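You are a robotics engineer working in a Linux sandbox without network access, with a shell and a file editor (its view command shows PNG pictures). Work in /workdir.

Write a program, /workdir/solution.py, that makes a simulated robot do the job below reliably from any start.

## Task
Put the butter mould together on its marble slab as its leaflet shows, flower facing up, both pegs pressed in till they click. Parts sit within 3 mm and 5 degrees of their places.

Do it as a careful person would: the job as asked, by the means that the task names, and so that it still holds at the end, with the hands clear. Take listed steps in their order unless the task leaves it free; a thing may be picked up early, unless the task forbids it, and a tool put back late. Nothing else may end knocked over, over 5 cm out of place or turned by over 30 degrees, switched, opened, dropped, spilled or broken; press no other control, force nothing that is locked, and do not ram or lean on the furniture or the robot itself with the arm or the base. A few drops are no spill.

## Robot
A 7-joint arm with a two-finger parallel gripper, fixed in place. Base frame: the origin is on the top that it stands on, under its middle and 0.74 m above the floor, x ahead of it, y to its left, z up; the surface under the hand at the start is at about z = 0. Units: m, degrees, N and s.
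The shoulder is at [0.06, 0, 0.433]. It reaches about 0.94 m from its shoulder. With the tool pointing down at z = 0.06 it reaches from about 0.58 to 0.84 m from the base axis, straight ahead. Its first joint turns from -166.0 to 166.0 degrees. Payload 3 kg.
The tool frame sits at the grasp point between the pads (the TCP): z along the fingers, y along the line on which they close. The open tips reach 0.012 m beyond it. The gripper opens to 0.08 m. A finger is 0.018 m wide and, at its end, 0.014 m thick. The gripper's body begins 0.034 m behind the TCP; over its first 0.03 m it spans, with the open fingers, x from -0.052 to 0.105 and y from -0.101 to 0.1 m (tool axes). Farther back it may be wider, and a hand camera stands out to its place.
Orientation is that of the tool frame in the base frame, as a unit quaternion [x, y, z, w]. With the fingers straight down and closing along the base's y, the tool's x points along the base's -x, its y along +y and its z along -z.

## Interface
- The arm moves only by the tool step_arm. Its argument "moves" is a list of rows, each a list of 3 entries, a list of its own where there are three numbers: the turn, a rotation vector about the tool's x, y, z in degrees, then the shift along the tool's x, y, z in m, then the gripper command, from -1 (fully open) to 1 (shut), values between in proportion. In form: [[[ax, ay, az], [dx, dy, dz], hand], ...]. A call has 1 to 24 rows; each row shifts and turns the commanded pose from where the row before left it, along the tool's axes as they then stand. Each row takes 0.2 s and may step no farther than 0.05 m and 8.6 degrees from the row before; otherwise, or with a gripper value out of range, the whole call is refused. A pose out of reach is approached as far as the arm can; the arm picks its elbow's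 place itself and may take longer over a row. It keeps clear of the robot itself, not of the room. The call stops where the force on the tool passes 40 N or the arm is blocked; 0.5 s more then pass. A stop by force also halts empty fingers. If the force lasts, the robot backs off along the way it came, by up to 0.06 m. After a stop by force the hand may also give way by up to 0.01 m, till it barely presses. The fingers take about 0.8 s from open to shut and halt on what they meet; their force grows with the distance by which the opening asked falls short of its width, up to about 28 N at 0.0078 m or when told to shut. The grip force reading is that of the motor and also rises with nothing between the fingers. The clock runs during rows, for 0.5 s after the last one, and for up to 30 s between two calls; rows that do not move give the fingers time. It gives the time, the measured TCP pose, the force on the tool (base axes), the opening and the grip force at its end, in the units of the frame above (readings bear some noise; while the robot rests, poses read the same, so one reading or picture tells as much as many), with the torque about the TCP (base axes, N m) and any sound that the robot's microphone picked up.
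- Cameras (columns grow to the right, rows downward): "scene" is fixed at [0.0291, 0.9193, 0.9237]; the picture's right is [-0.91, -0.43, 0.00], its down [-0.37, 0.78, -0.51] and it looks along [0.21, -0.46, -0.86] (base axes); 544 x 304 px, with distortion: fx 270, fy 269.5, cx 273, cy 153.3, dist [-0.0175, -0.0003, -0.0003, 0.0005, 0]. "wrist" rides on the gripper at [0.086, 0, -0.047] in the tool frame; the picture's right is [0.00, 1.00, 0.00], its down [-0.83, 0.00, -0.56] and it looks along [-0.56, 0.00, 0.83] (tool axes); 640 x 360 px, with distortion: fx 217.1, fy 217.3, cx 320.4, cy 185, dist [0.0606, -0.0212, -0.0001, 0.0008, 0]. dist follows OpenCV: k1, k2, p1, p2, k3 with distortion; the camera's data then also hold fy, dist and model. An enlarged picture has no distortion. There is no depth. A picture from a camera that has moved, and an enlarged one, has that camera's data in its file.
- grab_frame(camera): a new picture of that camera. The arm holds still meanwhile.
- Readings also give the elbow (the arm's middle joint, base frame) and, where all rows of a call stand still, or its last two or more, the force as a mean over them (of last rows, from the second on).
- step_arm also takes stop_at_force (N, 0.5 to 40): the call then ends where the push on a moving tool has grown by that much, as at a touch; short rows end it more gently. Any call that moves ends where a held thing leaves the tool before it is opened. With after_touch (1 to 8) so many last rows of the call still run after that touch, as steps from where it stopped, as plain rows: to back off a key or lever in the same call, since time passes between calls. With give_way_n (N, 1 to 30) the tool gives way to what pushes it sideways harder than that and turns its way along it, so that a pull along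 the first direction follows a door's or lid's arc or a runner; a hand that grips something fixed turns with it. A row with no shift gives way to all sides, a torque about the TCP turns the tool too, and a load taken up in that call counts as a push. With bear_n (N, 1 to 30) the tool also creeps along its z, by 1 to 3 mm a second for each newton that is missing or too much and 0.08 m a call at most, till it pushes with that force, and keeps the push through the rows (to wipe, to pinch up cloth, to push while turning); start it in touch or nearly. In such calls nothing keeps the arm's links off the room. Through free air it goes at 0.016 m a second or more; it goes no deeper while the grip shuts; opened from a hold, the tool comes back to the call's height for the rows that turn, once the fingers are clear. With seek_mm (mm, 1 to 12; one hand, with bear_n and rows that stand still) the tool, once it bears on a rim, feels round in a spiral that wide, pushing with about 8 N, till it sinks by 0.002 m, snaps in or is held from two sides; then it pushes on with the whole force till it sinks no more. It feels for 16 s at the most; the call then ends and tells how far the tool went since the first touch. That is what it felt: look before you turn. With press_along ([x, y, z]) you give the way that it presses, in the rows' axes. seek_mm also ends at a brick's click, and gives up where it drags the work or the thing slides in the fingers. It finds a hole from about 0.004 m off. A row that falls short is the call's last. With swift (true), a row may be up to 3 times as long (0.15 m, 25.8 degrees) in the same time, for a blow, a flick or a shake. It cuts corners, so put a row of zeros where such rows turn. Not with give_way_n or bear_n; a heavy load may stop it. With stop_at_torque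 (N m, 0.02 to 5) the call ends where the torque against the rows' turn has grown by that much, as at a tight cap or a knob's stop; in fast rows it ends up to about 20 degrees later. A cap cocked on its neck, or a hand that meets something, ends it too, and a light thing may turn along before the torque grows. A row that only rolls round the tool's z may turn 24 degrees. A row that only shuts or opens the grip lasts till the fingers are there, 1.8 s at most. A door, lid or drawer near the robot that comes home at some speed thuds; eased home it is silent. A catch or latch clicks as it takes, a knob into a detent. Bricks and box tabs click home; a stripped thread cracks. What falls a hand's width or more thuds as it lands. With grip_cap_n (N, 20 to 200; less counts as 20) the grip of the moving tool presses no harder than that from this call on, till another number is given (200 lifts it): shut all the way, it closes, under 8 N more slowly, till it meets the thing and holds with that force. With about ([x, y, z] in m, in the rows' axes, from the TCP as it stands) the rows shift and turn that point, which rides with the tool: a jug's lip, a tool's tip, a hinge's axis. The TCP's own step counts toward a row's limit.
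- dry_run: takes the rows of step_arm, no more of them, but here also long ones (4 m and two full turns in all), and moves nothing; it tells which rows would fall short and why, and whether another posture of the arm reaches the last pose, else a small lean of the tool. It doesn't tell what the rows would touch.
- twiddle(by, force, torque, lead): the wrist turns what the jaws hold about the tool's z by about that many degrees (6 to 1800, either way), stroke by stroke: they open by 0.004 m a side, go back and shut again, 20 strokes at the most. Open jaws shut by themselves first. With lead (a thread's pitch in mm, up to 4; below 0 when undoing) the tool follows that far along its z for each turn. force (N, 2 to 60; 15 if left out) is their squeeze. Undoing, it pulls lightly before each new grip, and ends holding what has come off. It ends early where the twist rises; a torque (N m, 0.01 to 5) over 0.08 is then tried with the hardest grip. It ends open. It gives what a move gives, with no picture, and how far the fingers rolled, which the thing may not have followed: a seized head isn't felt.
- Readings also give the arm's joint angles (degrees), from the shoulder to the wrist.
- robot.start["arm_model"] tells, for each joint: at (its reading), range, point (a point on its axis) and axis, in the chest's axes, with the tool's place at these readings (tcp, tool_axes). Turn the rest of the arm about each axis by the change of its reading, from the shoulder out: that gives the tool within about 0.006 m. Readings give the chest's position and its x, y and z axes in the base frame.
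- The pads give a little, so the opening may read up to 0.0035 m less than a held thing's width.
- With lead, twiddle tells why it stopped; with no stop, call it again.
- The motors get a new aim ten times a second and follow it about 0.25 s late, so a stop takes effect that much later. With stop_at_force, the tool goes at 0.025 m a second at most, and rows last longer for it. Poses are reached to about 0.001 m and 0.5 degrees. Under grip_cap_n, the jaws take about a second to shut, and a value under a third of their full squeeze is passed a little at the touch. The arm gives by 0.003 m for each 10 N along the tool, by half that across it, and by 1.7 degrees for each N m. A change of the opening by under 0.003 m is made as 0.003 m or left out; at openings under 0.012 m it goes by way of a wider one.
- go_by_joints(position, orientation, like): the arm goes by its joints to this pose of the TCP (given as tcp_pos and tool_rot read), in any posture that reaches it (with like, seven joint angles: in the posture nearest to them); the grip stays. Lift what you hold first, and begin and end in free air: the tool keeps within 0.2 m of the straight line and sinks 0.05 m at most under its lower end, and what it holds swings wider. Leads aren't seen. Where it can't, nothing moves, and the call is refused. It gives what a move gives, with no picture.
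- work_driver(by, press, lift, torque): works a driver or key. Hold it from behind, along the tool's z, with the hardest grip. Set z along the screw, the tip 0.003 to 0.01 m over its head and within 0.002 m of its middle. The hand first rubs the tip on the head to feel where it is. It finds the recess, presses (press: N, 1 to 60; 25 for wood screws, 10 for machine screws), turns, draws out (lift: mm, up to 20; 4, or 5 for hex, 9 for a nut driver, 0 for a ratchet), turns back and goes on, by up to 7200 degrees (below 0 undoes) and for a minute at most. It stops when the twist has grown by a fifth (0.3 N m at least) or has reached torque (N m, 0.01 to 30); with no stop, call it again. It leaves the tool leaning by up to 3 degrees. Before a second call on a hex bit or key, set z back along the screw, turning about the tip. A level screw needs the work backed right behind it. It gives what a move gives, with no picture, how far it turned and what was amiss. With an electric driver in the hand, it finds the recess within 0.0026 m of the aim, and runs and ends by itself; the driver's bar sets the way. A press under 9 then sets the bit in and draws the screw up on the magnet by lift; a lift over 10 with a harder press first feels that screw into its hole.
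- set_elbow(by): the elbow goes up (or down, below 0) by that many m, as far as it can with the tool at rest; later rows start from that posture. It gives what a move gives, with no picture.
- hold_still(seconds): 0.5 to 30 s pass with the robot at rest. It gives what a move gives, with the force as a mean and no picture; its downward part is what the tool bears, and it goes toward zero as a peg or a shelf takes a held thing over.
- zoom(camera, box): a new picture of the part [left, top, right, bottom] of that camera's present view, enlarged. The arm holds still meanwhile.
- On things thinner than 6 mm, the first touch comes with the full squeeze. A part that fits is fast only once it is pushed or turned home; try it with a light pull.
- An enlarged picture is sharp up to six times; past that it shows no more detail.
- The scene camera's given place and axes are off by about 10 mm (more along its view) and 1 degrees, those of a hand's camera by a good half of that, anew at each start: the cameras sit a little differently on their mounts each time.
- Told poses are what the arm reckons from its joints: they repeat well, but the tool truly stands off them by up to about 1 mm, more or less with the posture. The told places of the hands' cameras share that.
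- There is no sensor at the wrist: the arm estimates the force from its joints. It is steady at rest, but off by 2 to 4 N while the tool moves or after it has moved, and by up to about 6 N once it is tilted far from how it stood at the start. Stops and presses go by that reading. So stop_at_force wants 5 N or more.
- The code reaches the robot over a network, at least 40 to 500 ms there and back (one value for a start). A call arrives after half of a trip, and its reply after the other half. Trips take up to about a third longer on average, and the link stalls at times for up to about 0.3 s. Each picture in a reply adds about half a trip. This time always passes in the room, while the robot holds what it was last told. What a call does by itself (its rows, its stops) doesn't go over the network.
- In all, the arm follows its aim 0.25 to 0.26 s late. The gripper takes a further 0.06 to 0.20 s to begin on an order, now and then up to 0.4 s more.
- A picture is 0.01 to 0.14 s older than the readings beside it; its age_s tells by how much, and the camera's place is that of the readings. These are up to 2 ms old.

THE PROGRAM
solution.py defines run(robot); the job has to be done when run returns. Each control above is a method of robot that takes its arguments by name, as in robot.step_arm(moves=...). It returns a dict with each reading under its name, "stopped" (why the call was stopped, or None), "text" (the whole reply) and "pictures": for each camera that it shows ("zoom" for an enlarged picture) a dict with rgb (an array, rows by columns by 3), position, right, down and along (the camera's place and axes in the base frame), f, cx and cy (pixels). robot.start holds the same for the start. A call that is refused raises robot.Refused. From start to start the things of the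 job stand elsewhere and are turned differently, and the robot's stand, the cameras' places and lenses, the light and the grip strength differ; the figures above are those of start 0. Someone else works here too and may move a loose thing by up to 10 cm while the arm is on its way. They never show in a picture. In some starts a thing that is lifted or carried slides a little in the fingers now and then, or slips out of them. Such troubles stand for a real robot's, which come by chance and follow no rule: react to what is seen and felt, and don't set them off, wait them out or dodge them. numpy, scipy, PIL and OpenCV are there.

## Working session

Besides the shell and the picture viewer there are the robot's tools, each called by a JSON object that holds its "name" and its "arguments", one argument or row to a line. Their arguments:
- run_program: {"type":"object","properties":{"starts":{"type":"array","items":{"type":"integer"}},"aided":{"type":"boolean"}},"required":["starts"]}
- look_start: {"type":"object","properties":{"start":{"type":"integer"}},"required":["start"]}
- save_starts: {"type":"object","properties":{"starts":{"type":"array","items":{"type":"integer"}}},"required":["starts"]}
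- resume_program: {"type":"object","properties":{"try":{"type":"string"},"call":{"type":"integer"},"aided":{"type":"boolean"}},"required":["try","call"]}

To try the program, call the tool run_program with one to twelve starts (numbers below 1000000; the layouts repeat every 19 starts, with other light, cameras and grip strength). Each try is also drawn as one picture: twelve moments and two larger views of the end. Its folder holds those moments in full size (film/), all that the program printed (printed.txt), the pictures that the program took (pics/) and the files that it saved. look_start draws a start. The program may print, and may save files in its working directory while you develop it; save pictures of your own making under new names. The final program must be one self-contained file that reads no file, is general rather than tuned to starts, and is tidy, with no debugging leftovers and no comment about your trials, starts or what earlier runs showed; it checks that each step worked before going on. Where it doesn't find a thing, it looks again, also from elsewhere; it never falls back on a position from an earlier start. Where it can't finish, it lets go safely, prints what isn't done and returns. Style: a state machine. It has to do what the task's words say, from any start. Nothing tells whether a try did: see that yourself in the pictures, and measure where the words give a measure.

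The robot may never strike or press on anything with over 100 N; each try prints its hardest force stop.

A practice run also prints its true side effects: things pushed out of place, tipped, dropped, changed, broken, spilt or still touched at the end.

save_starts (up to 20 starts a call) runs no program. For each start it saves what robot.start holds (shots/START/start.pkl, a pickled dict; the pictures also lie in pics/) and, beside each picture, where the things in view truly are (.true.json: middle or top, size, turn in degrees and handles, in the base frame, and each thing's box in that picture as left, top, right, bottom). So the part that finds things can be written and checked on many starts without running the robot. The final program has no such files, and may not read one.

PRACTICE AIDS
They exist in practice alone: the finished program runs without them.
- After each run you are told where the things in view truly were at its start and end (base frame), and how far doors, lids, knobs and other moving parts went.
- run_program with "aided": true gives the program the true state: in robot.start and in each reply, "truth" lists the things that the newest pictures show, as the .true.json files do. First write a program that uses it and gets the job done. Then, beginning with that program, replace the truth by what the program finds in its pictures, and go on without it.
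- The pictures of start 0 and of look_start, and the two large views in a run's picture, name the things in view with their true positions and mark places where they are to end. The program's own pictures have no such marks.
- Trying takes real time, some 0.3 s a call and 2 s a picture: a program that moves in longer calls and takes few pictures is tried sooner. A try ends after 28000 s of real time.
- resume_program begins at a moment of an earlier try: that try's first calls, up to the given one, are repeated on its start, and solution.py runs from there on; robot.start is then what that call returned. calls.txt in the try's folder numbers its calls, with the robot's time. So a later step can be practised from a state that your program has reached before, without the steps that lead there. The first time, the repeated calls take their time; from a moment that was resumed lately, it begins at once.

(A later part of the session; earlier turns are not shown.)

```bash
cd /workdir && ls && wc -l src/*.py && cat mk.sh && cat src/a_base.py src/b_shapes.py
```

```text
bak
data
dev
mk.sh
mont.py
pics
runs
shots
show_true.py
solution.py
src
start0
  247 src/a_base.py
  252 src/b_shapes.py
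  112 src/c_arm.py
  290 src/d_vision.py
  147 src/d_vision_find.py
  104 src/e_route.py
  204 src/f_scene.py
  184 src/g_plan.py
  440 src/h_job.py
 1980 total
#!/bin/bash
# mk.sh dev | final
cd /workdir
if [ "$1" = final ]; then cat src/*.py > solution.py; else cat src/*.py dev/tail.py > solution.py; fi
python -c "import ast;ast.parse(open('solution.py').read())" && wc -l solution.py
"""Puts the butter mould together on its marble slab, in the order of its leaflet.

Lengths are in mm, angles in degrees, forces in N. A pose is a 4 x 4 matrix. A part's own frame has
its origin in the middle of its foot, x along its length and z up.
"""
import itertools
import math
import time
from contextlib import suppress
from dataclasses import dataclass
from functools import cache, cached_property

import cv2
import numpy as np
from scipy.optimize import least_squares
from scipy.sparse.csgraph import dijkstra
from scipy.spatial import ConvexHull
from scipy.spatial.transform import Rotation

X, Y, Z = np.eye(3)


class Trouble(Exception):
    """A step did not work out; the text says how."""


class NoWay(Trouble):
    """The arm cannot get to a pose."""


class Stuck(Trouble):
    """Something is wrong at the mould."""


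class SlabLost(Trouble):
    """The pictures do not show the slab where it should be."""


class Upset(Trouble):
    """Things near the hand may have moved."""


class Slipped(Upset):
    """The part has left the fingers."""


# ---------------------------------------------------------------------------------------- poses

def shift(x=0., y=0., z=0.):
    pose = np.eye(4)
    pose[:3, 3] = x, y, z
    return pose


def spin(vector):
    """The turn by a rotation vector in degrees."""
    pose = np.eye(4)
    pose[:3, :3] = cv2.Rodrigues(np.radians(np.asarray(vector, float)))[0]
    return pose


def inverse(pose):
    back = np.eye(4)
    back[:3, :3] = pose[:3, :3].T
    back[:3, 3] = -pose[:3, 3] @ pose[:3, :3]
    return back


def carry(pose, points):
    """Points moved by a pose, or by each of a stack of poses."""
    moved = np.asarray(points, float) @ np.swapaxes(pose[..., :3, :3], -1, -2)
    return moved + (pose[:3, 3] if pose.ndim == 2 else pose[:, None, :3, 3])


def placed(pose, position):
    """The same orientation at another position."""
    pose = pose.copy()
    pose[:3, 3] = position
    return pose


def turn_of(pose):
    return Rotation.from_matrix(pose[:3, :3]).as_rotvec(degrees=True)


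def apart(a, b):
    """The distance and the angle between two poses."""
    step = inverse(a) @ b
    return np.linalg.norm(step[:3, 3]), np.linalg.norm(turn_of(step))


def between(a, b, share):
    return placed(a @ spin(share * turn_of(inverse(a) @ b)), a[:3, 3] + share * (b[:3, 3] - a[:3, 3]))


def unit(vectors):
    vectors = np.asarray(vectors, float)
    return vectors / (np.linalg.norm(vectors, axis=-1, keepdims=True) + 1e-12)


def grid(*spans):
    return np.array(list(itertools.product(*spans)), float)


def wrapped(angle):
    return (angle + 180) % 360 - 180


def heading(vector):
    return math.degrees(math.atan2(vector[1], vector[0]))


def towards(angle):
    return np.array([math.cos(math.radians(angle)), math.sin(math.radians(angle)), 0.])


def slant(direction):
    """The angle between a direction and straight up."""
    return math.degrees(math.acos(np.clip(direction[2], -1, 1)))


def swing(start, end):
    """The rotation vector of the shortest turn from one direction to another."""
    axis = np.cross(start, end)
    return unit(axis) * math.degrees(math.atan2(np.linalg.norm(axis), start @ end))


def hand_pose(position, yaw, pitch=0.):
    """Fingers down, camera on the side opposite to the yaw; a positive pitch raises the camera."""
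    return shift(*position) @ spin(yaw * Z) @ spin((180 + pitch) * Y)


# ----------------------------------------------------------------------------------- kinematics

SHOULDER = np.array([60., 0., 433.])
UPPER_ARM = np.array([82.5, 0., 316.])
FOREARM = np.array([-82.5, 0., 384.])
WRIST_TO_TCP = np.array([-88., 0., 207.])
JOINTS = (SHOULDER, 2), (0 * Z, 1), (0 * Z, 2), (UPPER_ARM, 1), (FOREARM, 2), (0 * Z, 1), (WRIST_TO_TCP, 2)
JOINT_LOW = np.array([-164., -99., -164., 30., -164., -33., -209.])
JOINT_HIGH = np.array([164., 99., 164., 174., 164., 179., 119.])

# Points of the robot that it keeps away from its own column and shoulder.
FOREARM_KNOBS = np.array([(0., 0., 0.), (0., 80., 0.), (0., 60., -110.), (0., 0., -230.)])
HAND_KNOBS = np.array([(0., 77., -65.), (0., -73., -65.), (83., 0., -55.), (0., 0., -65.)])
NECK_KNOBS = grid([0], [0], (-100, -140, -180, -215))
GLIDE_STEP = 15.


def azimuth(position):
    return heading(np.asarray(position)[:2] - SHOULDER[:2])


def turns(axis, angles):
    """A stack of rotation matrices about the y (1) or z (2) axis."""
    c, s = np.cos(np.radians(angles)), np.sin(np.radians(angles))
    i, j = (axis + 1) % 3, (axis + 2) % 3
    stack = np.zeros(np.shape(angles) + (3, 3))
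    stack[..., axis, axis] = 1
    stack[..., i, i], stack[..., i, j], stack[..., j, i], stack[..., j, j] = c, -s, s, c
    return stack


def link_frames(joints):
    """The poses of the seven links for rows of joint angles; the last three are forearm, wrist and tool."""
    frames = [np.eye(4)]
    for (offset, axis), angles in zip(JOINTS, joints.T):
        step = np.tile(shift(*offset), (len(joints), 1, 1))
        step[:, :3, :3] = turns(axis, angles)
        frames.append(frames[-1] @ step)
    return frames[1:]


def awkwardness(joints):
    """For rows of joint angles, how near the arm is to its limits and to itself: under 1 is easy."""
    _, shoulder, _, elbow, forearm, _, tool = (shift(*-SHOULDER) @ frames for frames in link_frames(joints))
    room = np.minimum(joints - JOINT_LOW, JOINT_HIGH - joints) / [20, 20, 20, 10, 20, 15, 20]
    elbow_out = np.abs((elbow[:, :3, 3] * unit(np.cross(forearm[:, :3, 3], Z))).sum(1))
    hand, neck = carry(tool, HAND_KNOBS), carry(tool, NECK_KNOBS)
    axle = shoulder[:, None, :3, 1]
    neck -= axle * np.clip((neck * axle).sum(2, keepdims=True), -70, 70)
    gaps = np.column_stack([np.linalg.norm(carry(forearm, FOREARM_KNOBS)[..., :2], axis=2).min(1) - 120,
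                            (np.linalg.norm(hand[..., :2], axis=2) - np.interp(hand[..., 2], (-210, -150), (132, 116))).min(1) * 3,
                            np.linalg.norm(neck, axis=2).min(1) - 135])
    cost = (2 * np.clip(1 - room, 0, None) ** 2).sum(1) + (1.5 * np.clip(1 - gaps / 30, 0, None) ** 2).sum(1)
    cost += (elbow_out / 130) ** 2 + (joints[:, 2] / 55) ** 2 + (joints[:, 4] / 125) ** 2
    return np.where((room.min(1) > .15) & (gaps.min(1) > 0) & (elbow_out < 220) & (elbow[:, 2, 3] > 0), cost, np.inf)


def postures(pose):
    """Sets of joint angles that reach a tool pose and how awkward they are, the easiest first."""
    q7, flipped = grid(np.arange(JOINT_LOW[6] + 3, JOINT_HIGH[6] - 2, 2.), (0, 1)).T
    wrist = pose[:3, :3] @ turns(2, -q7)
    span = pose[:3, 3] - wrist @ WRIST_TO_TCP - SHOULDER
    a, b = np.linalg.norm(UPPER_ARM), np.linalg.norm(FOREARM)
    bend = ((span ** 2).sum(1) - a * a - b * b) / (2 * a * b)
    q4 = np.degrees(np.arccos(np.clip(bend, -1, 1)) + math.acos(UPPER_ARM @ FOREARM / (a * b)))
    from_forearm = turns(1, -q4) @ UPPER_ARM + FOREARM
    from_wrist = np.einsum('nji,nj->ni', wrist, span)
    sine = -from_wrist[:, 1] / from_forearm[:, 0]
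    q5 = np.degrees(np.arcsin(np.clip(sine, -1, 1)))
    q5 = np.where(flipped, wrapped(180 - q5), q5)
    q6 = wrapped(np.degrees(np.arctan2(from_forearm[:, 0] * np.cos(np.radians(q5)), from_forearm[:, 2])
                            - np.arctan2(from_wrist[:, 0], from_wrist[:, 2])))
    upper = wrist @ turns(1, -q6) @ turns(2, -q5) @ turns(1, -q4)
    side = np.sign(upper[:, 0, 2] * span[:, 0] + upper[:, 1, 2] * span[:, 1])
    q1 = np.degrees(np.arctan2(side * upper[:, 1, 2], side * upper[:, 0, 2]))
    q2 = side * np.degrees(np.arccos(np.clip(upper[:, 2, 2], -1, 1)))
    q3 = np.degrees(np.arctan2(side * upper[:, 2, 1], -side * upper[:, 2, 0]))
    joints = np.stack([q1, q2, q3, q4, q5, q6, q7], 1)[(np.abs(bend) < 1) & (np.abs(sine) < 1)]
    costs = awkwardness(joints)
    order = costs.argsort()[:np.isfinite(costs).sum()]
    return joints[order], costs[order]


def glide(joints, way):
    """From rows of joint angles, the postures that follow as the tool is shifted straight by a vector.

    The robot turns its joints as little as it can. With each posture comes its awkwardness, which here
    includes joints that have to race, as that makes the tool stray from its line.
    """
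    count = max(1, round(np.linalg.norm(way) / GLIDE_STEP))
    step = np.append(way, [0, 0, 0]) / 1e3 / count

    def rates(joints):
        frames = link_frames(joints)
        axes = np.stack([frame[:, :3, axis] for frame, (_, axis) in zip(frames, JOINTS)], 1)
        levers = np.stack([(frames[-1] - frame)[:, :3, 3] for frame in frames], 1) / 1e3
        return np.degrees(np.linalg.pinv(np.concatenate([np.cross(axes, levers), axes], 2).transpose(0, 2, 1)) @ step)

    path = [joints]
    for _ in range(count):
        path.append(path[-1] + rates(path[-1] + rates(path[-1]) / 2))
    pace = np.linalg.norm(np.diff(path, axis=0), axis=2) / max(np.linalg.norm(way) / count, 1)
    costs = awkwardness(np.concatenate(path[1:])).reshape(pace.shape) + np.where(pace < 2.5, (pace / .75) ** 2, np.inf)
    return np.array(path[1:]), costs


def posture(pose, ways=()):
    """The easiest joint angles for a tool pose, those at the ends of some straight ways from it, and their cost."""
    joints, costs = postures(pose)
    if not len(joints):
        return None, np.inf
    choice = np.unique(np.geomspace(1, len(joints), 14).astype(int)) - 1
    glides = [glide(joints[choice], way) for way in ways]
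    costs = np.max([costs[choice], *(on_the_way.max(0) for _, on_the_way in glides)], 0)
    return np.array([joints[choice], *(path[-1] for path, _ in glides)])[:, costs.argmin()], costs.min()


# ---------------------------------------------------------------------------------------- boxes

@dataclass
class Boxes:
    """Boxes in space, each with a pose and three half sizes."""
    poses: np.ndarray
    halves: np.ndarray

    @staticmethod
    def around(corner_sets):
        low = np.array([corners.min(0) for corners in corner_sets])
        high = np.array([corners.max(0) for corners in corner_sets])
        return Boxes(np.array([shift(*middle) for middle in (low + high) / 2]), (high - low) / 2)

    def __add__(self, other):
        return Boxes(np.concatenate([self.poses, other.poses]), np.concatenate([self.halves, other.halves]))

    def moved(self, pose):
        return Boxes(pose @ self.poses, self.halves)

    def planes(self):
        normals = np.concatenate([self.poses[:, :3, :3], -self.poses[:, :3, :3]], 2).transpose(0, 2, 1)
        depths = np.einsum('nkj,nj->nk', normals, self.poses[:, :3, 3]) + np.tile(self.halves, 2)
        return np.concatenate([normals, -depths[..., None]], 2)

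    def clearance(self, carriers, others, limit=30.):
        """For each pose that carries these boxes, the gap to the other boxes, told up to a limit."""
        poses = carriers[:, None] @ self.poses
        extent = (np.abs(poses[..., :3, :3]) * self.halves[:, None]).sum(-1)
        other_extent = (np.abs(others.poses[:, :3, :3]) * others.halves[:, None]).sum(-1)
        near = np.ones(poses.shape[:2] + (len(others.poses),), bool)
        for axis in range(3):
            near &= (np.abs(poses[..., axis, 3, None] - others.poses[:, axis, 3])
                     < extent[..., axis, None] + other_extent[:, axis] + limit)
        carrier, own, other = np.nonzero(near)
        a, b = poses[carrier, own], others.poses[other]
        turn = a[:, :3, :3].transpose(0, 2, 1) @ b[:, :3, :3]
        offset = np.einsum('nji,nj->ni', a[:, :3, :3], b[:, :3, 3] - a[:, :3, 3])
        edges = turn.transpose(0, 2, 1)
        axes = np.concatenate([np.broadcast_to(np.eye(3), edges.shape), edges]
                              + [unit(np.cross(axis, edges) + 1e-6) for axis in (X, Y, Z)], 1)
        gap = (np.abs(axes @ offset[..., None]) - np.abs(axes) @ self.halves[own, :, None]
               - np.abs(axes @ turn) @ others.halves[other, :, None])
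        least = np.full(len(carriers), limit)
        np.minimum.at(least, carrier, gap[..., 0].max(1, initial=-np.inf))
        return least


def block(x, y, z, chamfer=0.):
    """The corners of a box with a chamfered top; x and y are half widths or spans."""
    x, y = (sorted(span) if np.ndim(span) else (-span, span) for span in (x, y))
    levels = (0, z[0]), (0, z[1] - chamfer), (chamfer, z[1])
    return np.array([(a, b, height) for inset, height in levels
                     for a in (x[0] + inset, x[1] - inset) for b in (y[0] + inset, y[1] - inset)], float)


def pillar(radius, z):
    """Boxes that together make an upright eight-sided prism."""
    plank = Boxes.around([block(radius, radius * math.tan(math.pi / 8), z)])
    return sum((plank.moved(spin(angle * Z)) for angle in (45, 90, 135)), plank)


def lathe(*profile, x=0., y=0.):
    """The corners of a round, convex body with this profile of (radius, height)."""
    return np.array([radius * towards(angle) + (x, y, height)
                     for radius, height in profile for angle in range(9, 360, 18)])


def mirrored(*bodies, axis=X):
    return [corners * (1 - flip * axis) for corners in bodies for flip in (0, 2)]


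# --------------------------------------------------------------------------------------- shapes

def spaced(points, count):
    """An even choice of at most so many points."""
    return points[np.random.default_rng(0).permutation(len(points))[:count]]


class Shape:
    """A kind of thing: convex bodies, the lines drawn on them, and how it may be taken and put."""

    def __init__(self, name, colour, bodies, drawing=(), symmetry=2, reversible=False, pinches=(), hover=0., drops=(0.,)):
        self.name, self.colour, self.pinches, self.hover, self.drops = name, colour, pinches, hover, drops
        self.round = symmetry > 2
        self.corners = np.concatenate(bodies)
        ends = [np.eye(4), shift(z=self.corners[:, 2].max()) @ spin(180 * X)][:1 + reversible]
        self.symmetries = np.array([spin(360 / symmetry * i * Z) @ end for end in ends for i in range(symmetry)])
        self.boxes = Boxes.around(bodies)
        hulls = [ConvexHull(corners) for corners in bodies]
        self.planes = [np.unique(hull.equations.round(6), axis=0) for hull in hulls]
        self.size = np.ptp(self.corners, axis=0)
        self.volume = sum(hull.volume for hull in hulls)
        self.sample_volume()
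        self.sample_edges(hulls, drawing)

    def depth(self, points):
        """How far points are outside the shape; inside it is below 0."""
        return np.min([(points @ planes[:, :3].T + planes[:, 3]).max(-1) for planes in self.planes], 0)

    def sample_volume(self):
        rind = max(4., self.size.max() / 25)
        low, high = self.corners.min(0) - 2.5 * rind, self.corners.max(0) + 2.5 * rind
        points = np.random.default_rng(0).uniform(low, high, (12000, 3))
        depth = self.depth(points)
        self.centre = (self.symmetries @ np.append(points[depth < 0].mean(0), 1)).mean(0)[:3]
        self.core = points[depth < -1][:100]
        self.rind = points[(depth > rind) & (depth < 2.5 * rind)]

    def sample_edges(self, hulls, drawing):
        """Points along all edges. A sharp edge shows as a line, any other only as a silhouette."""
        lines = [(loop[i - 1], loop[i], Z, Z, (True, False, 0)) for loop in drawing for i in range(len(loop))]
        for hull in hulls:
            turned = len(hull.points) > 24
            for face, neighbours in enumerate(hull.neighbors):
                for other in neighbours[neighbours > face]:
                    normals = hull.equations[[face, other], :3]
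                    fold = normals[0] @ normals[1]
                    if fold < .9999:
                        ends = hull.points[np.intersect1d(hull.simplices[face], hull.simplices[other])]
                        lines.append((*ends, *normals, (fold < .4 or not turned, True, turned)))
        start, end, first, second, kind = np.array(lines, float).transpose(1, 0, 2)
        self.pitch = max(.8, self.size.max() / 200)
        counts = np.maximum(1, np.linalg.norm(end - start, axis=1) / self.pitch).astype(int)
        line = np.repeat(np.arange(len(lines)), counts)
        share = np.concatenate([(np.arange(count) + .5) / count for count in counts])
        points = start[line] + share[:, None] * (end - start)[line]
        along, first, second = unit(end - start)[line], first[line], second[line]
        sharp, folded, turned = kind[line].T > 0
        buried = sum(self.depth(points + .15 * (a * first + b * np.cross(along, first))) < 0
                     for a, b, _ in map(towards, np.arange(22.5, 360, 45)))
        keep = (buried < 8) & ~(sharp & folded & (np.abs(buried - 4) <= turned))
        self.points, self.along, self.sharp = points[keep], along[keep], sharp[keep]
        self.normals = np.stack([first, second], 1)[keep]
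        self.rank = np.arange(keep.sum()) * .618034 % 1

    @cached_property
    def stances(self):
        """The poses in which it rests on a level top at the origin, the upright one first."""
        planes = np.unique(ConvexHull(self.corners).equations.round(5), axis=0)
        ups, poses = [], []
        for plane in planes[planes[:, 2].argsort()]:
            up = -plane[:3]
            pose = spin(swing(up, Z) if up[2] > -.999 else 180 * X)
            pose[:3, 3] = -(pose[:3, :3] @ self.centre) * (1, 1, 0) - plane[3] * Z
            under = carry(inverse(pose), [.4 * towards(angle) for angle in range(0, 360, 90)])
            alike = [abs(up[2] - other[2]) < .02 if self.round else (self.symmetries[:, :3, :3] @ up @ other).max() > .98
                     for other in ups]
            if (under @ planes[:, :3].T + planes[:, 3]).max() < .02 and not any(alike):
                ups.append(up)
                poses.append(pose)
        return poses


@dataclass
class Pinch:
    """A way of taking a part: the line on which the jaws close, the width there, the places for the TCP."""
    axis: np.ndarray
    width: float
    places: np.ndarray


def disc(radius, x, y, z):
    return lathe((radius, z), x=x, y=y)


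def all_round(width, heights):
    return [Pinch(towards(angle), width, carry(spin(angle * Z), grid([0], both_ways(0, 4.5, 8), heights)))
            for angle in range(0, 180, 30)]


def both_ways(*values):
    return sorted({sign * value for value in values for sign in (1, -1)})


SLAB = Shape(
    'slab', 'white',
    [block(110, 65, (0, 16)), block(54.4, 27.5, (16, 20)), *mirrored(block(110, (40.3, 65), (16, 24), 1), axis=Y),
     *mirrored(block((100.4, 110), 40.3, (16, 24), 1), block((54.4, 100.4), 27.5, (16, 24), 1))],
    mirrored(disc(4.4, 82, 0, 24)))
PRINT = Shape(
    'flower print', 'wood', [block(54, 27, (0, 14))],
    [disc(4.2, 0, 0, 14), *(disc(3.85, *11.1 * towards(angle)[:2], 14) for angle in range(0, 360, 45)),
     *(disc(3.6, x, y, 14) for x in both_ways(24.4, 32.9, 41.4) for y in (-5.75, 5.75)),
     grid((-49.7, 49.7), (-22.7, 22.7), [14])[[0, 1, 3, 2]]],
    pinches=[Pinch(Y, 54, grid(both_ways(0, 15, 30, 40, 46), [0], (-3, 7, 14, 17.5, 19.5))),
             Pinch(Z, 14, grid(both_ways(0, 20, 42), both_ways(0, 15), [7]))],
    hover=20, drops=(0, 2))
LONG_BOARD = Shape(
    'long board', 'wood',
    [block(54.6, 6, (0, 78), 1),
     *mirrored(block((54.6, 65.4), (-2, 6), (0, 78)), block((65.4, 100), 6, (0, 68)),
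               block((65.4, 72.6), 6, (68, 78), 1), block((91.4, 100), 6, (68, 78), 1))],
    symmetry=1,
    pinches=[Pinch(Y, 12, np.concatenate([grid(both_ways(0, 15, 30, 42), [0], (12, 66)),
                                          grid(both_ways(86), [0], (12, 39, 58))])),
             Pinch(Z, 78, grid(both_ways(0, 20, 40), both_ways(0, 8, 11), [39]))],
    hover=30)
SHORT_BOARD = Shape(
    'short board', 'wood', [block(31.5, 5, (0, 70), 1.2)], reversible=True,
    pinches=[Pinch(Y, 10, grid(both_ways(0, 10, 20), [0], (12, 35, 58, 64))),
             Pinch(X, 63, grid([0], both_ways(0, 9, 12), (12, 35, 58))),
             Pinch(Z, 70, grid(both_ways(0, 20), both_ways(0, 9, 12), [35]))],
    hover=80)
YOKE = Shape(
    'yoke', 'wood', [block(53.75, 9, (12, 28)), *mirrored(block((40.2, 53.75), 9, (0, 12)))],
    [disc(4.5, 0, 0, 28)],
    pinches=[Pinch(Y, 18, grid(both_ways(0, 15, 30, 44), [0], (14, 22, 28, 31, 33))),
             Pinch(Z, 16, grid(both_ways(0, 24), both_ways(0, 5, 8), [20]))],
    hover=32, drops=(0, 3.5, 5.5))
PEG = Shape(
    'peg', 'wood',
    [lathe((2.5, 0), (4, 1.5), (4, 84)), lathe((9, 84), (9, 96)), lathe((9, 96), (10.5, 99), (10.5, 102.5), (8.5, 105))],
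    symmetry=12, pinches=all_round(18, [89]), hover=94, drops=(9, 12, 16))
PLUNGER = Shape(
    'plunger', 'wood',
    [block(54, 27, (0, 14)), lathe((12, 14), (9, 27)), lathe((9, 27), (9, 56)),
     lathe((9, 56), (13, 65), (13, 89), (10, 92))],
    pinches=all_round(26, (76, 80)), hover=72)
TRAY = Shape('tray', 'blue', [block(115, 95, (0, 8), 1)])
RAILS = Shape('rails', 'blue', mirrored(block(100, (7, 11), (0, 10)), axis=Y))
HOLDER = Shape('peg holder', 'blue', [lathe((8.5, 0), (8.5, 25))])
LEAFLET = Shape('leaflet', 'white', [np.concatenate([grid((-210, 210), (-96, 96), [0]), grid((-210, 210), [55], [264])])], symmetry=1)
LEAFLET.boxes = (Boxes.around([block(212, 4, (0, 305))]).moved(shift(y=-96) @ spin(-29.8 * X))
                 + Boxes.around([block(210, (0, 96), (0, 160))]))

# The steps of the leaflet: the parts of each step and their places on the slab.
STEPS = [
    (PRINT, [shift(0, 0, 20)]),
    (LONG_BOARD, [half @ shift(0, 33.9, 16) for half in SLAB.symmetries]),
    (SHORT_BOARD, [half @ shift(60, 0, 24) @ spin(90 * Z) for half in SLAB.symmetries]),
    (YOKE, [half @ shift(82, 0, 72) @ spin(90 * Z) for half in SLAB.symmetries]),
    (PEG, [half @ shift(82, 0, 16) for half in SLAB.symmetries]),
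    (PLUNGER, [shift(0, 0, 34)]),
]


@dataclass(eq=False)
class Thing:
    shape: Shape
    pose: np.ndarray
    support: float = 0.

    @property
    def centre(self):
        return carry(self.pose, self.shape.centre)

    @property
    def boxes(self):
        return self.shape.boxes.moved(self.pose)
```

```bash
cd /workdir && cat src/c_arm.py && cat dev/tail.py
```

```text
# ------------------------------------------------------------------------------------------ arm

CAMERA_IN_TOOL = shift(86, 0, -47.7) @ spin(-34.2 * Y) @ spin(90 * Z)
FULL_OPENING = 80.
LASTING_LAG = .35  # the share of the gap between told and true pose that outlasts a move
PALM = Boxes.around([block(19, 101, (-62, -35)), block(25, 102, (-108, -62)), block(38, 98, (-150, -108)),
                     block(46, 46, (-165, -108)), block((-53, -26), 18, (-82, -42)),
                     block((72, 106), 16, (-74, -38)), block((26, 80), 8, (-102, -58))])
WRIST_BOXES = Boxes.around([block((-132, 48), 54, (-80, 50))])
FOREARM_BOXES = Boxes.around([block(52, (40, 128), (-130, 52)), block(55, (-55, 95), (-260, -100))])
STAND = (Boxes.around([block((-200, 150), (-120, 220), (70, 100)), block((-95, 60), 85, (100, 240)),
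                       block((-185, -115), (135, 205), (100, 1200))])
         + pillar(122, (0, 70)) + pillar(72, (100, 200)).moved(shift(60)) + pillar(57, (200, 490)).moved(shift(60)))
FIXED = STAND + Boxes.around([block(1500, 1500, (-50, 0))])


def fingers(opening):
    inner = opening / 2
    return Boxes.around(mirrored(block(9, (inner, inner + 14), (-8, 12)),
                                 block(10.5, (inner + 2, inner + 26), (-34, -8)), axis=Y))


def camera_pose(picture):
    pose = shift(*np.multiply(picture['position'], 1e3))
    pose[:3, :3] = Rotation.from_matrix(np.transpose([picture[axis] for axis in ('right', 'down', 'along')])).as_matrix()
    return pose


class Arm:
    """Moves the tool and keeps track of the pose that it was last told to take. Poses are those of the pictures."""

    def __init__(self, robot):
        self.robot, self.command, self.loaded, self.clicks = robot, -1., False, 0
        tool = camera_pose(robot.start['pictures']['wrist']) @ inverse(CAMERA_IN_TOOL)
        self.offset = tool[:3, 3] - np.multiply(robot.start['tcp_pos'], 1e3)
        self.read(robot.start)
        self.aim = self.pose

    def read(self, reading):
        self.pose = shift(*np.multiply(reading['tcp_pos'], 1e3) + self.offset)
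        self.pose[:3, :3] = Rotation.from_quat(reading['tool_rot']).as_matrix()
        self.joints = np.array(reading['joint angles'], float)
        self.opening = reading['gripper_width'] * 1e3
        self.clicks += 'snap' in str(reading.get('heard'))
        self.stopped = reading['stopped'] or ''
        short = any('out of reach' in key for key in reading)
        if self.stopped or short:
            self.aim = self.pose
        if self.loaded and ('left the tool' in self.stopped or self.opening < 5):
            self.loaded = False
            raise Slipped('the part slipped out of the fingers')
        if short and not self.stopped:
            raise NoWay('the arm falls short of a pose')

    def rows(self, poses, pace, turn):
        rows, here = [], self.aim
        for goal in poses:
            start, (far, angle) = here, apart(here, goal)
            count = max(1, math.ceil(far / pace), math.ceil(angle / turn))
            for i in range(count):
                there = between(start, goal, (i + 1) / count)
                step = inverse(here) @ there
                rows.append([turn_of(step).tolist(), (step[:3, 3] / 1e3).tolist(), self.command])
                here = there
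        return rows

    def follow(self, poses, pace=45., **options):
        """Goes through these poses in straight lines; tells whether it got to the last."""
        rows = self.rows(poses, pace, 8.4)
        for first in range(0, len(rows), 24):
            self.read(self.robot.step_arm(moves=rows[first:first + 24], **options))
            if self.stopped:
                return False
        self.aim = poses[-1]
        return True

    def move(self, pose, pace=20.):
        """Goes straight to a pose through free air, unless it is there already."""
        far, angle = apart(self.aim, pose)
        if (far > 2.5 or angle > 1) and not self.follow([pose], pace):
            raise Upset('the arm was stopped on its way')

    def feel_to(self, pose, force, pace=3.):
        """Goes slowly to a pose unless it meets this force; tells how far short it ends."""
        start, goal = self.aim, between(pose, pose @ inverse(self.pose) @ self.aim, LASTING_LAG)
        if not self.follow([goal], pace, stop_at_force=force) and "row's line" in self.stopped:
            way = (goal - start)[:3, 3]
            self.aim = between(start, goal, np.clip((self.pose - start)[:3, 3] @ way / (way @ way + 1e-6), 0, 1))
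        return np.linalg.norm(pose[:3, 3] - self.pose[:3, 3])

    def reaches(self, pose):
        """Whether the robot itself finds the straight way to a pose within its reach."""
        return 'fall short' not in self.robot.dry_run(moves=self.rows([pose], 4000, 360))['text']

    def take_posture(self, joints):
        """Turns the joints to these angles; where the robot refuses that, the tool is led the same way."""
        way = link_frames(np.linspace(self.joints, joints, 7))[-1][1:]
        try:
            self.read(self.robot.go_by_joints(
                position=((way[-1, :3, 3] - self.offset) / 1e3).tolist(),
                orientation=Rotation.from_matrix(way[-1, :3, :3]).as_quat().tolist(), like=joints.tolist()))
            self.aim = between(way[-1], self.pose, bool(self.stopped))
        except self.robot.Refused:
            self.follow(way)
        if self.stopped:
            raise Upset('the arm was stopped on its way')

    def set_jaws(self, opening):
        self.command = float(np.clip(1 - 2 * opening / FULL_OPENING, -1, 1))
        self.read(self.robot.step_arm(moves=[[[0, 0, 0], [0, 0, 0], self.command]]))


# ======================================================================= development only
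import pickle, time, traceback, copy
np.set_printoptions(precision=1, suppress=True, linewidth=200)
NAMES = {'grooved marble slab': SLAB, 'long mould board': LONG_BOARD, 'short mould board': SHORT_BOARD, 'walnut yoke': YOKE,
         'carved flower print': PRINT, 'butter plunger': PLUNGER, 'boxwood peg': PEG, 'butter mould leaflet': LEAFLET,
         'mould parts board': TRAY, 'mould board rack': TRAY}
LOG = []
COST = {}
T0 = time.time()
LIMIT = 4500
STOP = None
TXT = open('log.txt', 'w')
def say(*a):
    print(*a, file=TXT, flush=True)
_print = print
def print(*a, **k):
    if 'file' in k or a[0] not in ('check', 'press'): _print(*a, **k)
    if 'file' not in k: _print('   !!', *a, file=TXT, flush=True)
def desc(p): return '%.1f %.1f %.1f yaw %.1f tilt %.1f' % (*p[:3, 3], heading(p[:3, 0]), slant(p[:3, 2]))
def plain(t): return None if t is None else (t.shape.name, t.pose.copy())
import io, base64
SAVED = {}
RESUME = None
SHAPES = {s.name: s for s in (*NAMES.values(), RAILS, HOLDER)}
CLASSES = {c.__name__: c for c in (Thing, Scene, Eye, Boxes, Transfer, Goal)}
def freeze(job):
    class P(pickle.Pickler):
        def persistent_id(self, o): return o.name if isinstance(o, Shape) else o.__name__ if isinstance(o, type) and o.__name__ in CLASSES else None
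    f = io.BytesIO()
    P(f).dump(({k: v for k, v in vars(job).items() if k not in ('robot', 'arm', 'views', 'wide')}, {k: v for k, v in vars(job.arm).items() if k != 'robot'}))
    return zlib.compress(f.getvalue())
def thaw(data):
    class U(pickle.Unpickler):
        def persistent_load(self, n): return SHAPES.get(n) or CLASSES[n]
    return U(io.BytesIO(zlib.decompress(data))).load()
import zlib
class Spy:
    def __init__(self, robot):
        self.r, self.start, self.Refused, self.n, self.t, self.truth, self.job = robot, robot.start, robot.Refused, 0, 0, None, None
    def __getattr__(self, name):
        def call(**k):
            self.n += 1
            if time.time() - T0 > LIMIT: raise SystemError('out of real time')
            t0 = time.time()
            try:
                r = getattr(self.r, name)(**k)
                c = COST.setdefault(name, [0, 0, 0]); c[0] += 1; c[1] += time.time() - t0; c[2] += r.get('t', self.t) - self.t
            except self.Refused as e:
                say('   #%d %s REFUSED %s' % (self.n, name, e), self.job.arm.joints.round(), np.round(k.get('like', []))); raise
            self.t = r.get('t', self.t)
            if r.get('truth'): self.truth = r['truth']
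            e = dict(n=self.n, call=name, args=k, reply={a: b for a, b in r.items() if a not in ('pictures', 'text', 'arm_model')})
            for cam, p in (r.get('pictures') or {}).items():
                j, sc = self.job, self.job.scene
                e['pic'] = dict(cam=cam, data={a: b for a, b in p.items() if a != 'rgb'}, opening=j.arm.opening, mount=j.eye.mount.copy(), cast=j.eye.cast.copy(),
                                state=self.state, slab=plain(sc.slab), loose=[plain(t) for t in sc.loose], fixtures=[plain(t) for t in sc.fixtures],
                                filled=[sc.places.index(t) for t in sc.filled], held=[plain(t) for t in j.held], tool=j.arm.pose.copy(),
                                aim=j.arm.aim.copy(), part=plain(j.transfer.part) if j.transfer else None, goal=j.transfer.goal.pose.copy() if j.transfer else None)
            LOG.append(e)
            if name == 'dry_run':
                if 'fall short' in r['text']: say('   #%d dry_run %s' % (self.n, r['text'][:300]))
            elif r.get('stopped') or r.get('heard') or 'out of reach' in r['text']:
                say('   #%d %s stopped=%s heard=%s f=%s tcp=%s w=%.1f q=%s' % (self.n, name, r.get('stopped'), r.get('heard'), r.get('force'), np.array(r['tcp_pos']) * 1e3, r['gripper_width'] * 1e3, np.round(r['joint angles'])))
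            if name == 'go_by_joints' and np.abs(np.array(r['joint angles']) - k['like']).max() > 6 and abs(k['like'][1]) > 8:
                say('   #%d posture off' % self.n, np.array(k['like']), np.array(r['joint angles']))
            return r
        return call
def versus(thing):
    T = SPY.truth or []
    T = T if isinstance(T, list) else T['things']
    c = [t for t in T if NAMES.get(t['name']) is thing.shape]
    if not c: return ''
    mid = carry(thing.pose, (thing.shape.corners.max(0) + thing.shape.corners.min(0)) / 2)
    t = min(c, key=lambda t: np.linalg.norm(np.array(t['centre']) * 1e3 - mid))
    yaw = t.get('yaw', 0) + (90 if thing.shape is YOKE else 180 if thing.shape is LONG_BOARD else 0)
    per = 360 if thing.shape is LONG_BOARD else 180
    return '[err %s %.0f truetilt %s]' % (mid - np.array(t['centre']) * 1e3, 0 if thing.shape.round else (heading(thing.pose[:3, 0]) - yaw + per / 2) % per - per / 2, t.get('tilt'))
def traced(cls, name, after=None):
    f = getattr(cls, name)
    def g(self, *a, **k):
        t0 = time.process_time()
        if cls is Job and name in STATES:
            SPY.state = name; say('%s #%d t=%.0f real=%.0f' % (name.upper(), SPY.n, SPY.t, time.time() - T0))
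            if STOP and STOP(self, name): raise SystemError('stop')
            SAVED[SPY.n] = (name, freeze(self))
        r = f(self, *a, **k)
        if after: after(self, r, *a)
        if time.process_time() - t0 > 4: say('   (%s took %.0f s cpu)' % (name, time.process_time() - t0))
        return r
    g.__name__ = name
    setattr(cls, name, g)
def listing(things):
    for t in things: say('     ', t.shape.name, desc(t.pose), versus(t))
def plan_text(j, r):
    t = j.transfer
    if t and r and r.__name__ in ('approach', 'bring'):
        q = [posture(p @ t.hold, ways_off(p @ t.hold, 50))[0] for p in (t.part.pose, t.goal.pose)]
        say('   plan', t.part.shape.name, 'cost %.1f' % t.cost, 'hold', t.hold[:3, 3], 'tilt %.0f' % slant(-(t.part.pose @ t.hold)[:3, 2]), 'w', t.width, 'drop', t.goal.drop, 'seat' if t.goal.place else 'rest ' + desc(t.goal.pose), 'q', *[None if a is None else a[0].round() for a in q])
def measured(j, r):
    t = j.transfer
    d = inverse(t.goal.pose) @ j.held[0].pose
    say('   #%d sup %s off %s %s hold %s %s slab %s' % (SPY.n, '%.2f %.2f' % tuple(r)[:2] if r else '', d[:3, 3], turn_of(d), t.hold[:3, 3], '%.1f' % slant(-t.hold[:3, 2]), desc(j.scene.slab.pose)), versus(j.held[0]), versus(j.scene.slab))
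STATES = [n for n in 'survey calibrate search choose approach grip bring align insert put_down release press verify inspect wind_up make_room drag'.split() if hasattr(Job, n)]
AFTER = dict(survey=lambda j, r: listing([j.scene.slab]),
             calibrate=lambda j, r: (listing(j.scene.things()), say('   mount', j.eye.mount[:3, 3], turn_of(j.eye.mount).round(2).tolist(), 'cast', j.eye.cast.round(2).tolist(), 'unknown', len(j.scene.unknown.poses), 'leads', *j.leads)),
             search=lambda j, r: listing(j.scene.loose), choose=plan_text, make_room=plan_text,
             approach=lambda j, r: listing([j.transfer.part]),
             grip=lambda j, r: say('   width %.1f' % j.arm.opening, 'q', j.arm.joints.round()),
             insert=lambda j, r: say('   ends', (inverse(j.transfer.goal.pose) @ j.held[0].pose)[:3, 3], 'q', j.arm.joints.round()))
for n in STATES: traced(Job, n, AFTER.get(n))
traced(Job, 'measure', measured)
def run(robot):
    global SPY
    SPY = Spy(robot)
    SPY.job = Job(SPY)
    t0 = time.time()
    try:
        SPY.job.run()
    except Exception:
        say(traceback.format_exc()[-1500:]); _print(traceback.format_exc()[-200:])
    finally:
        pickle.dump(LOG, open('log.pkl', 'wb')); pickle.dump(SAVED, open('states.pkl', 'wb'))
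        say('cost', {k: [round(x) for x in v] for k, v in COST.items()})
        _print('calls', SPY.n, 'sim', SPY.t, 'real %.0f' % (time.time() - t0), 'cpu %.0f' % time.process_time(), 'setbacks', SPY.job.setbacks)
```

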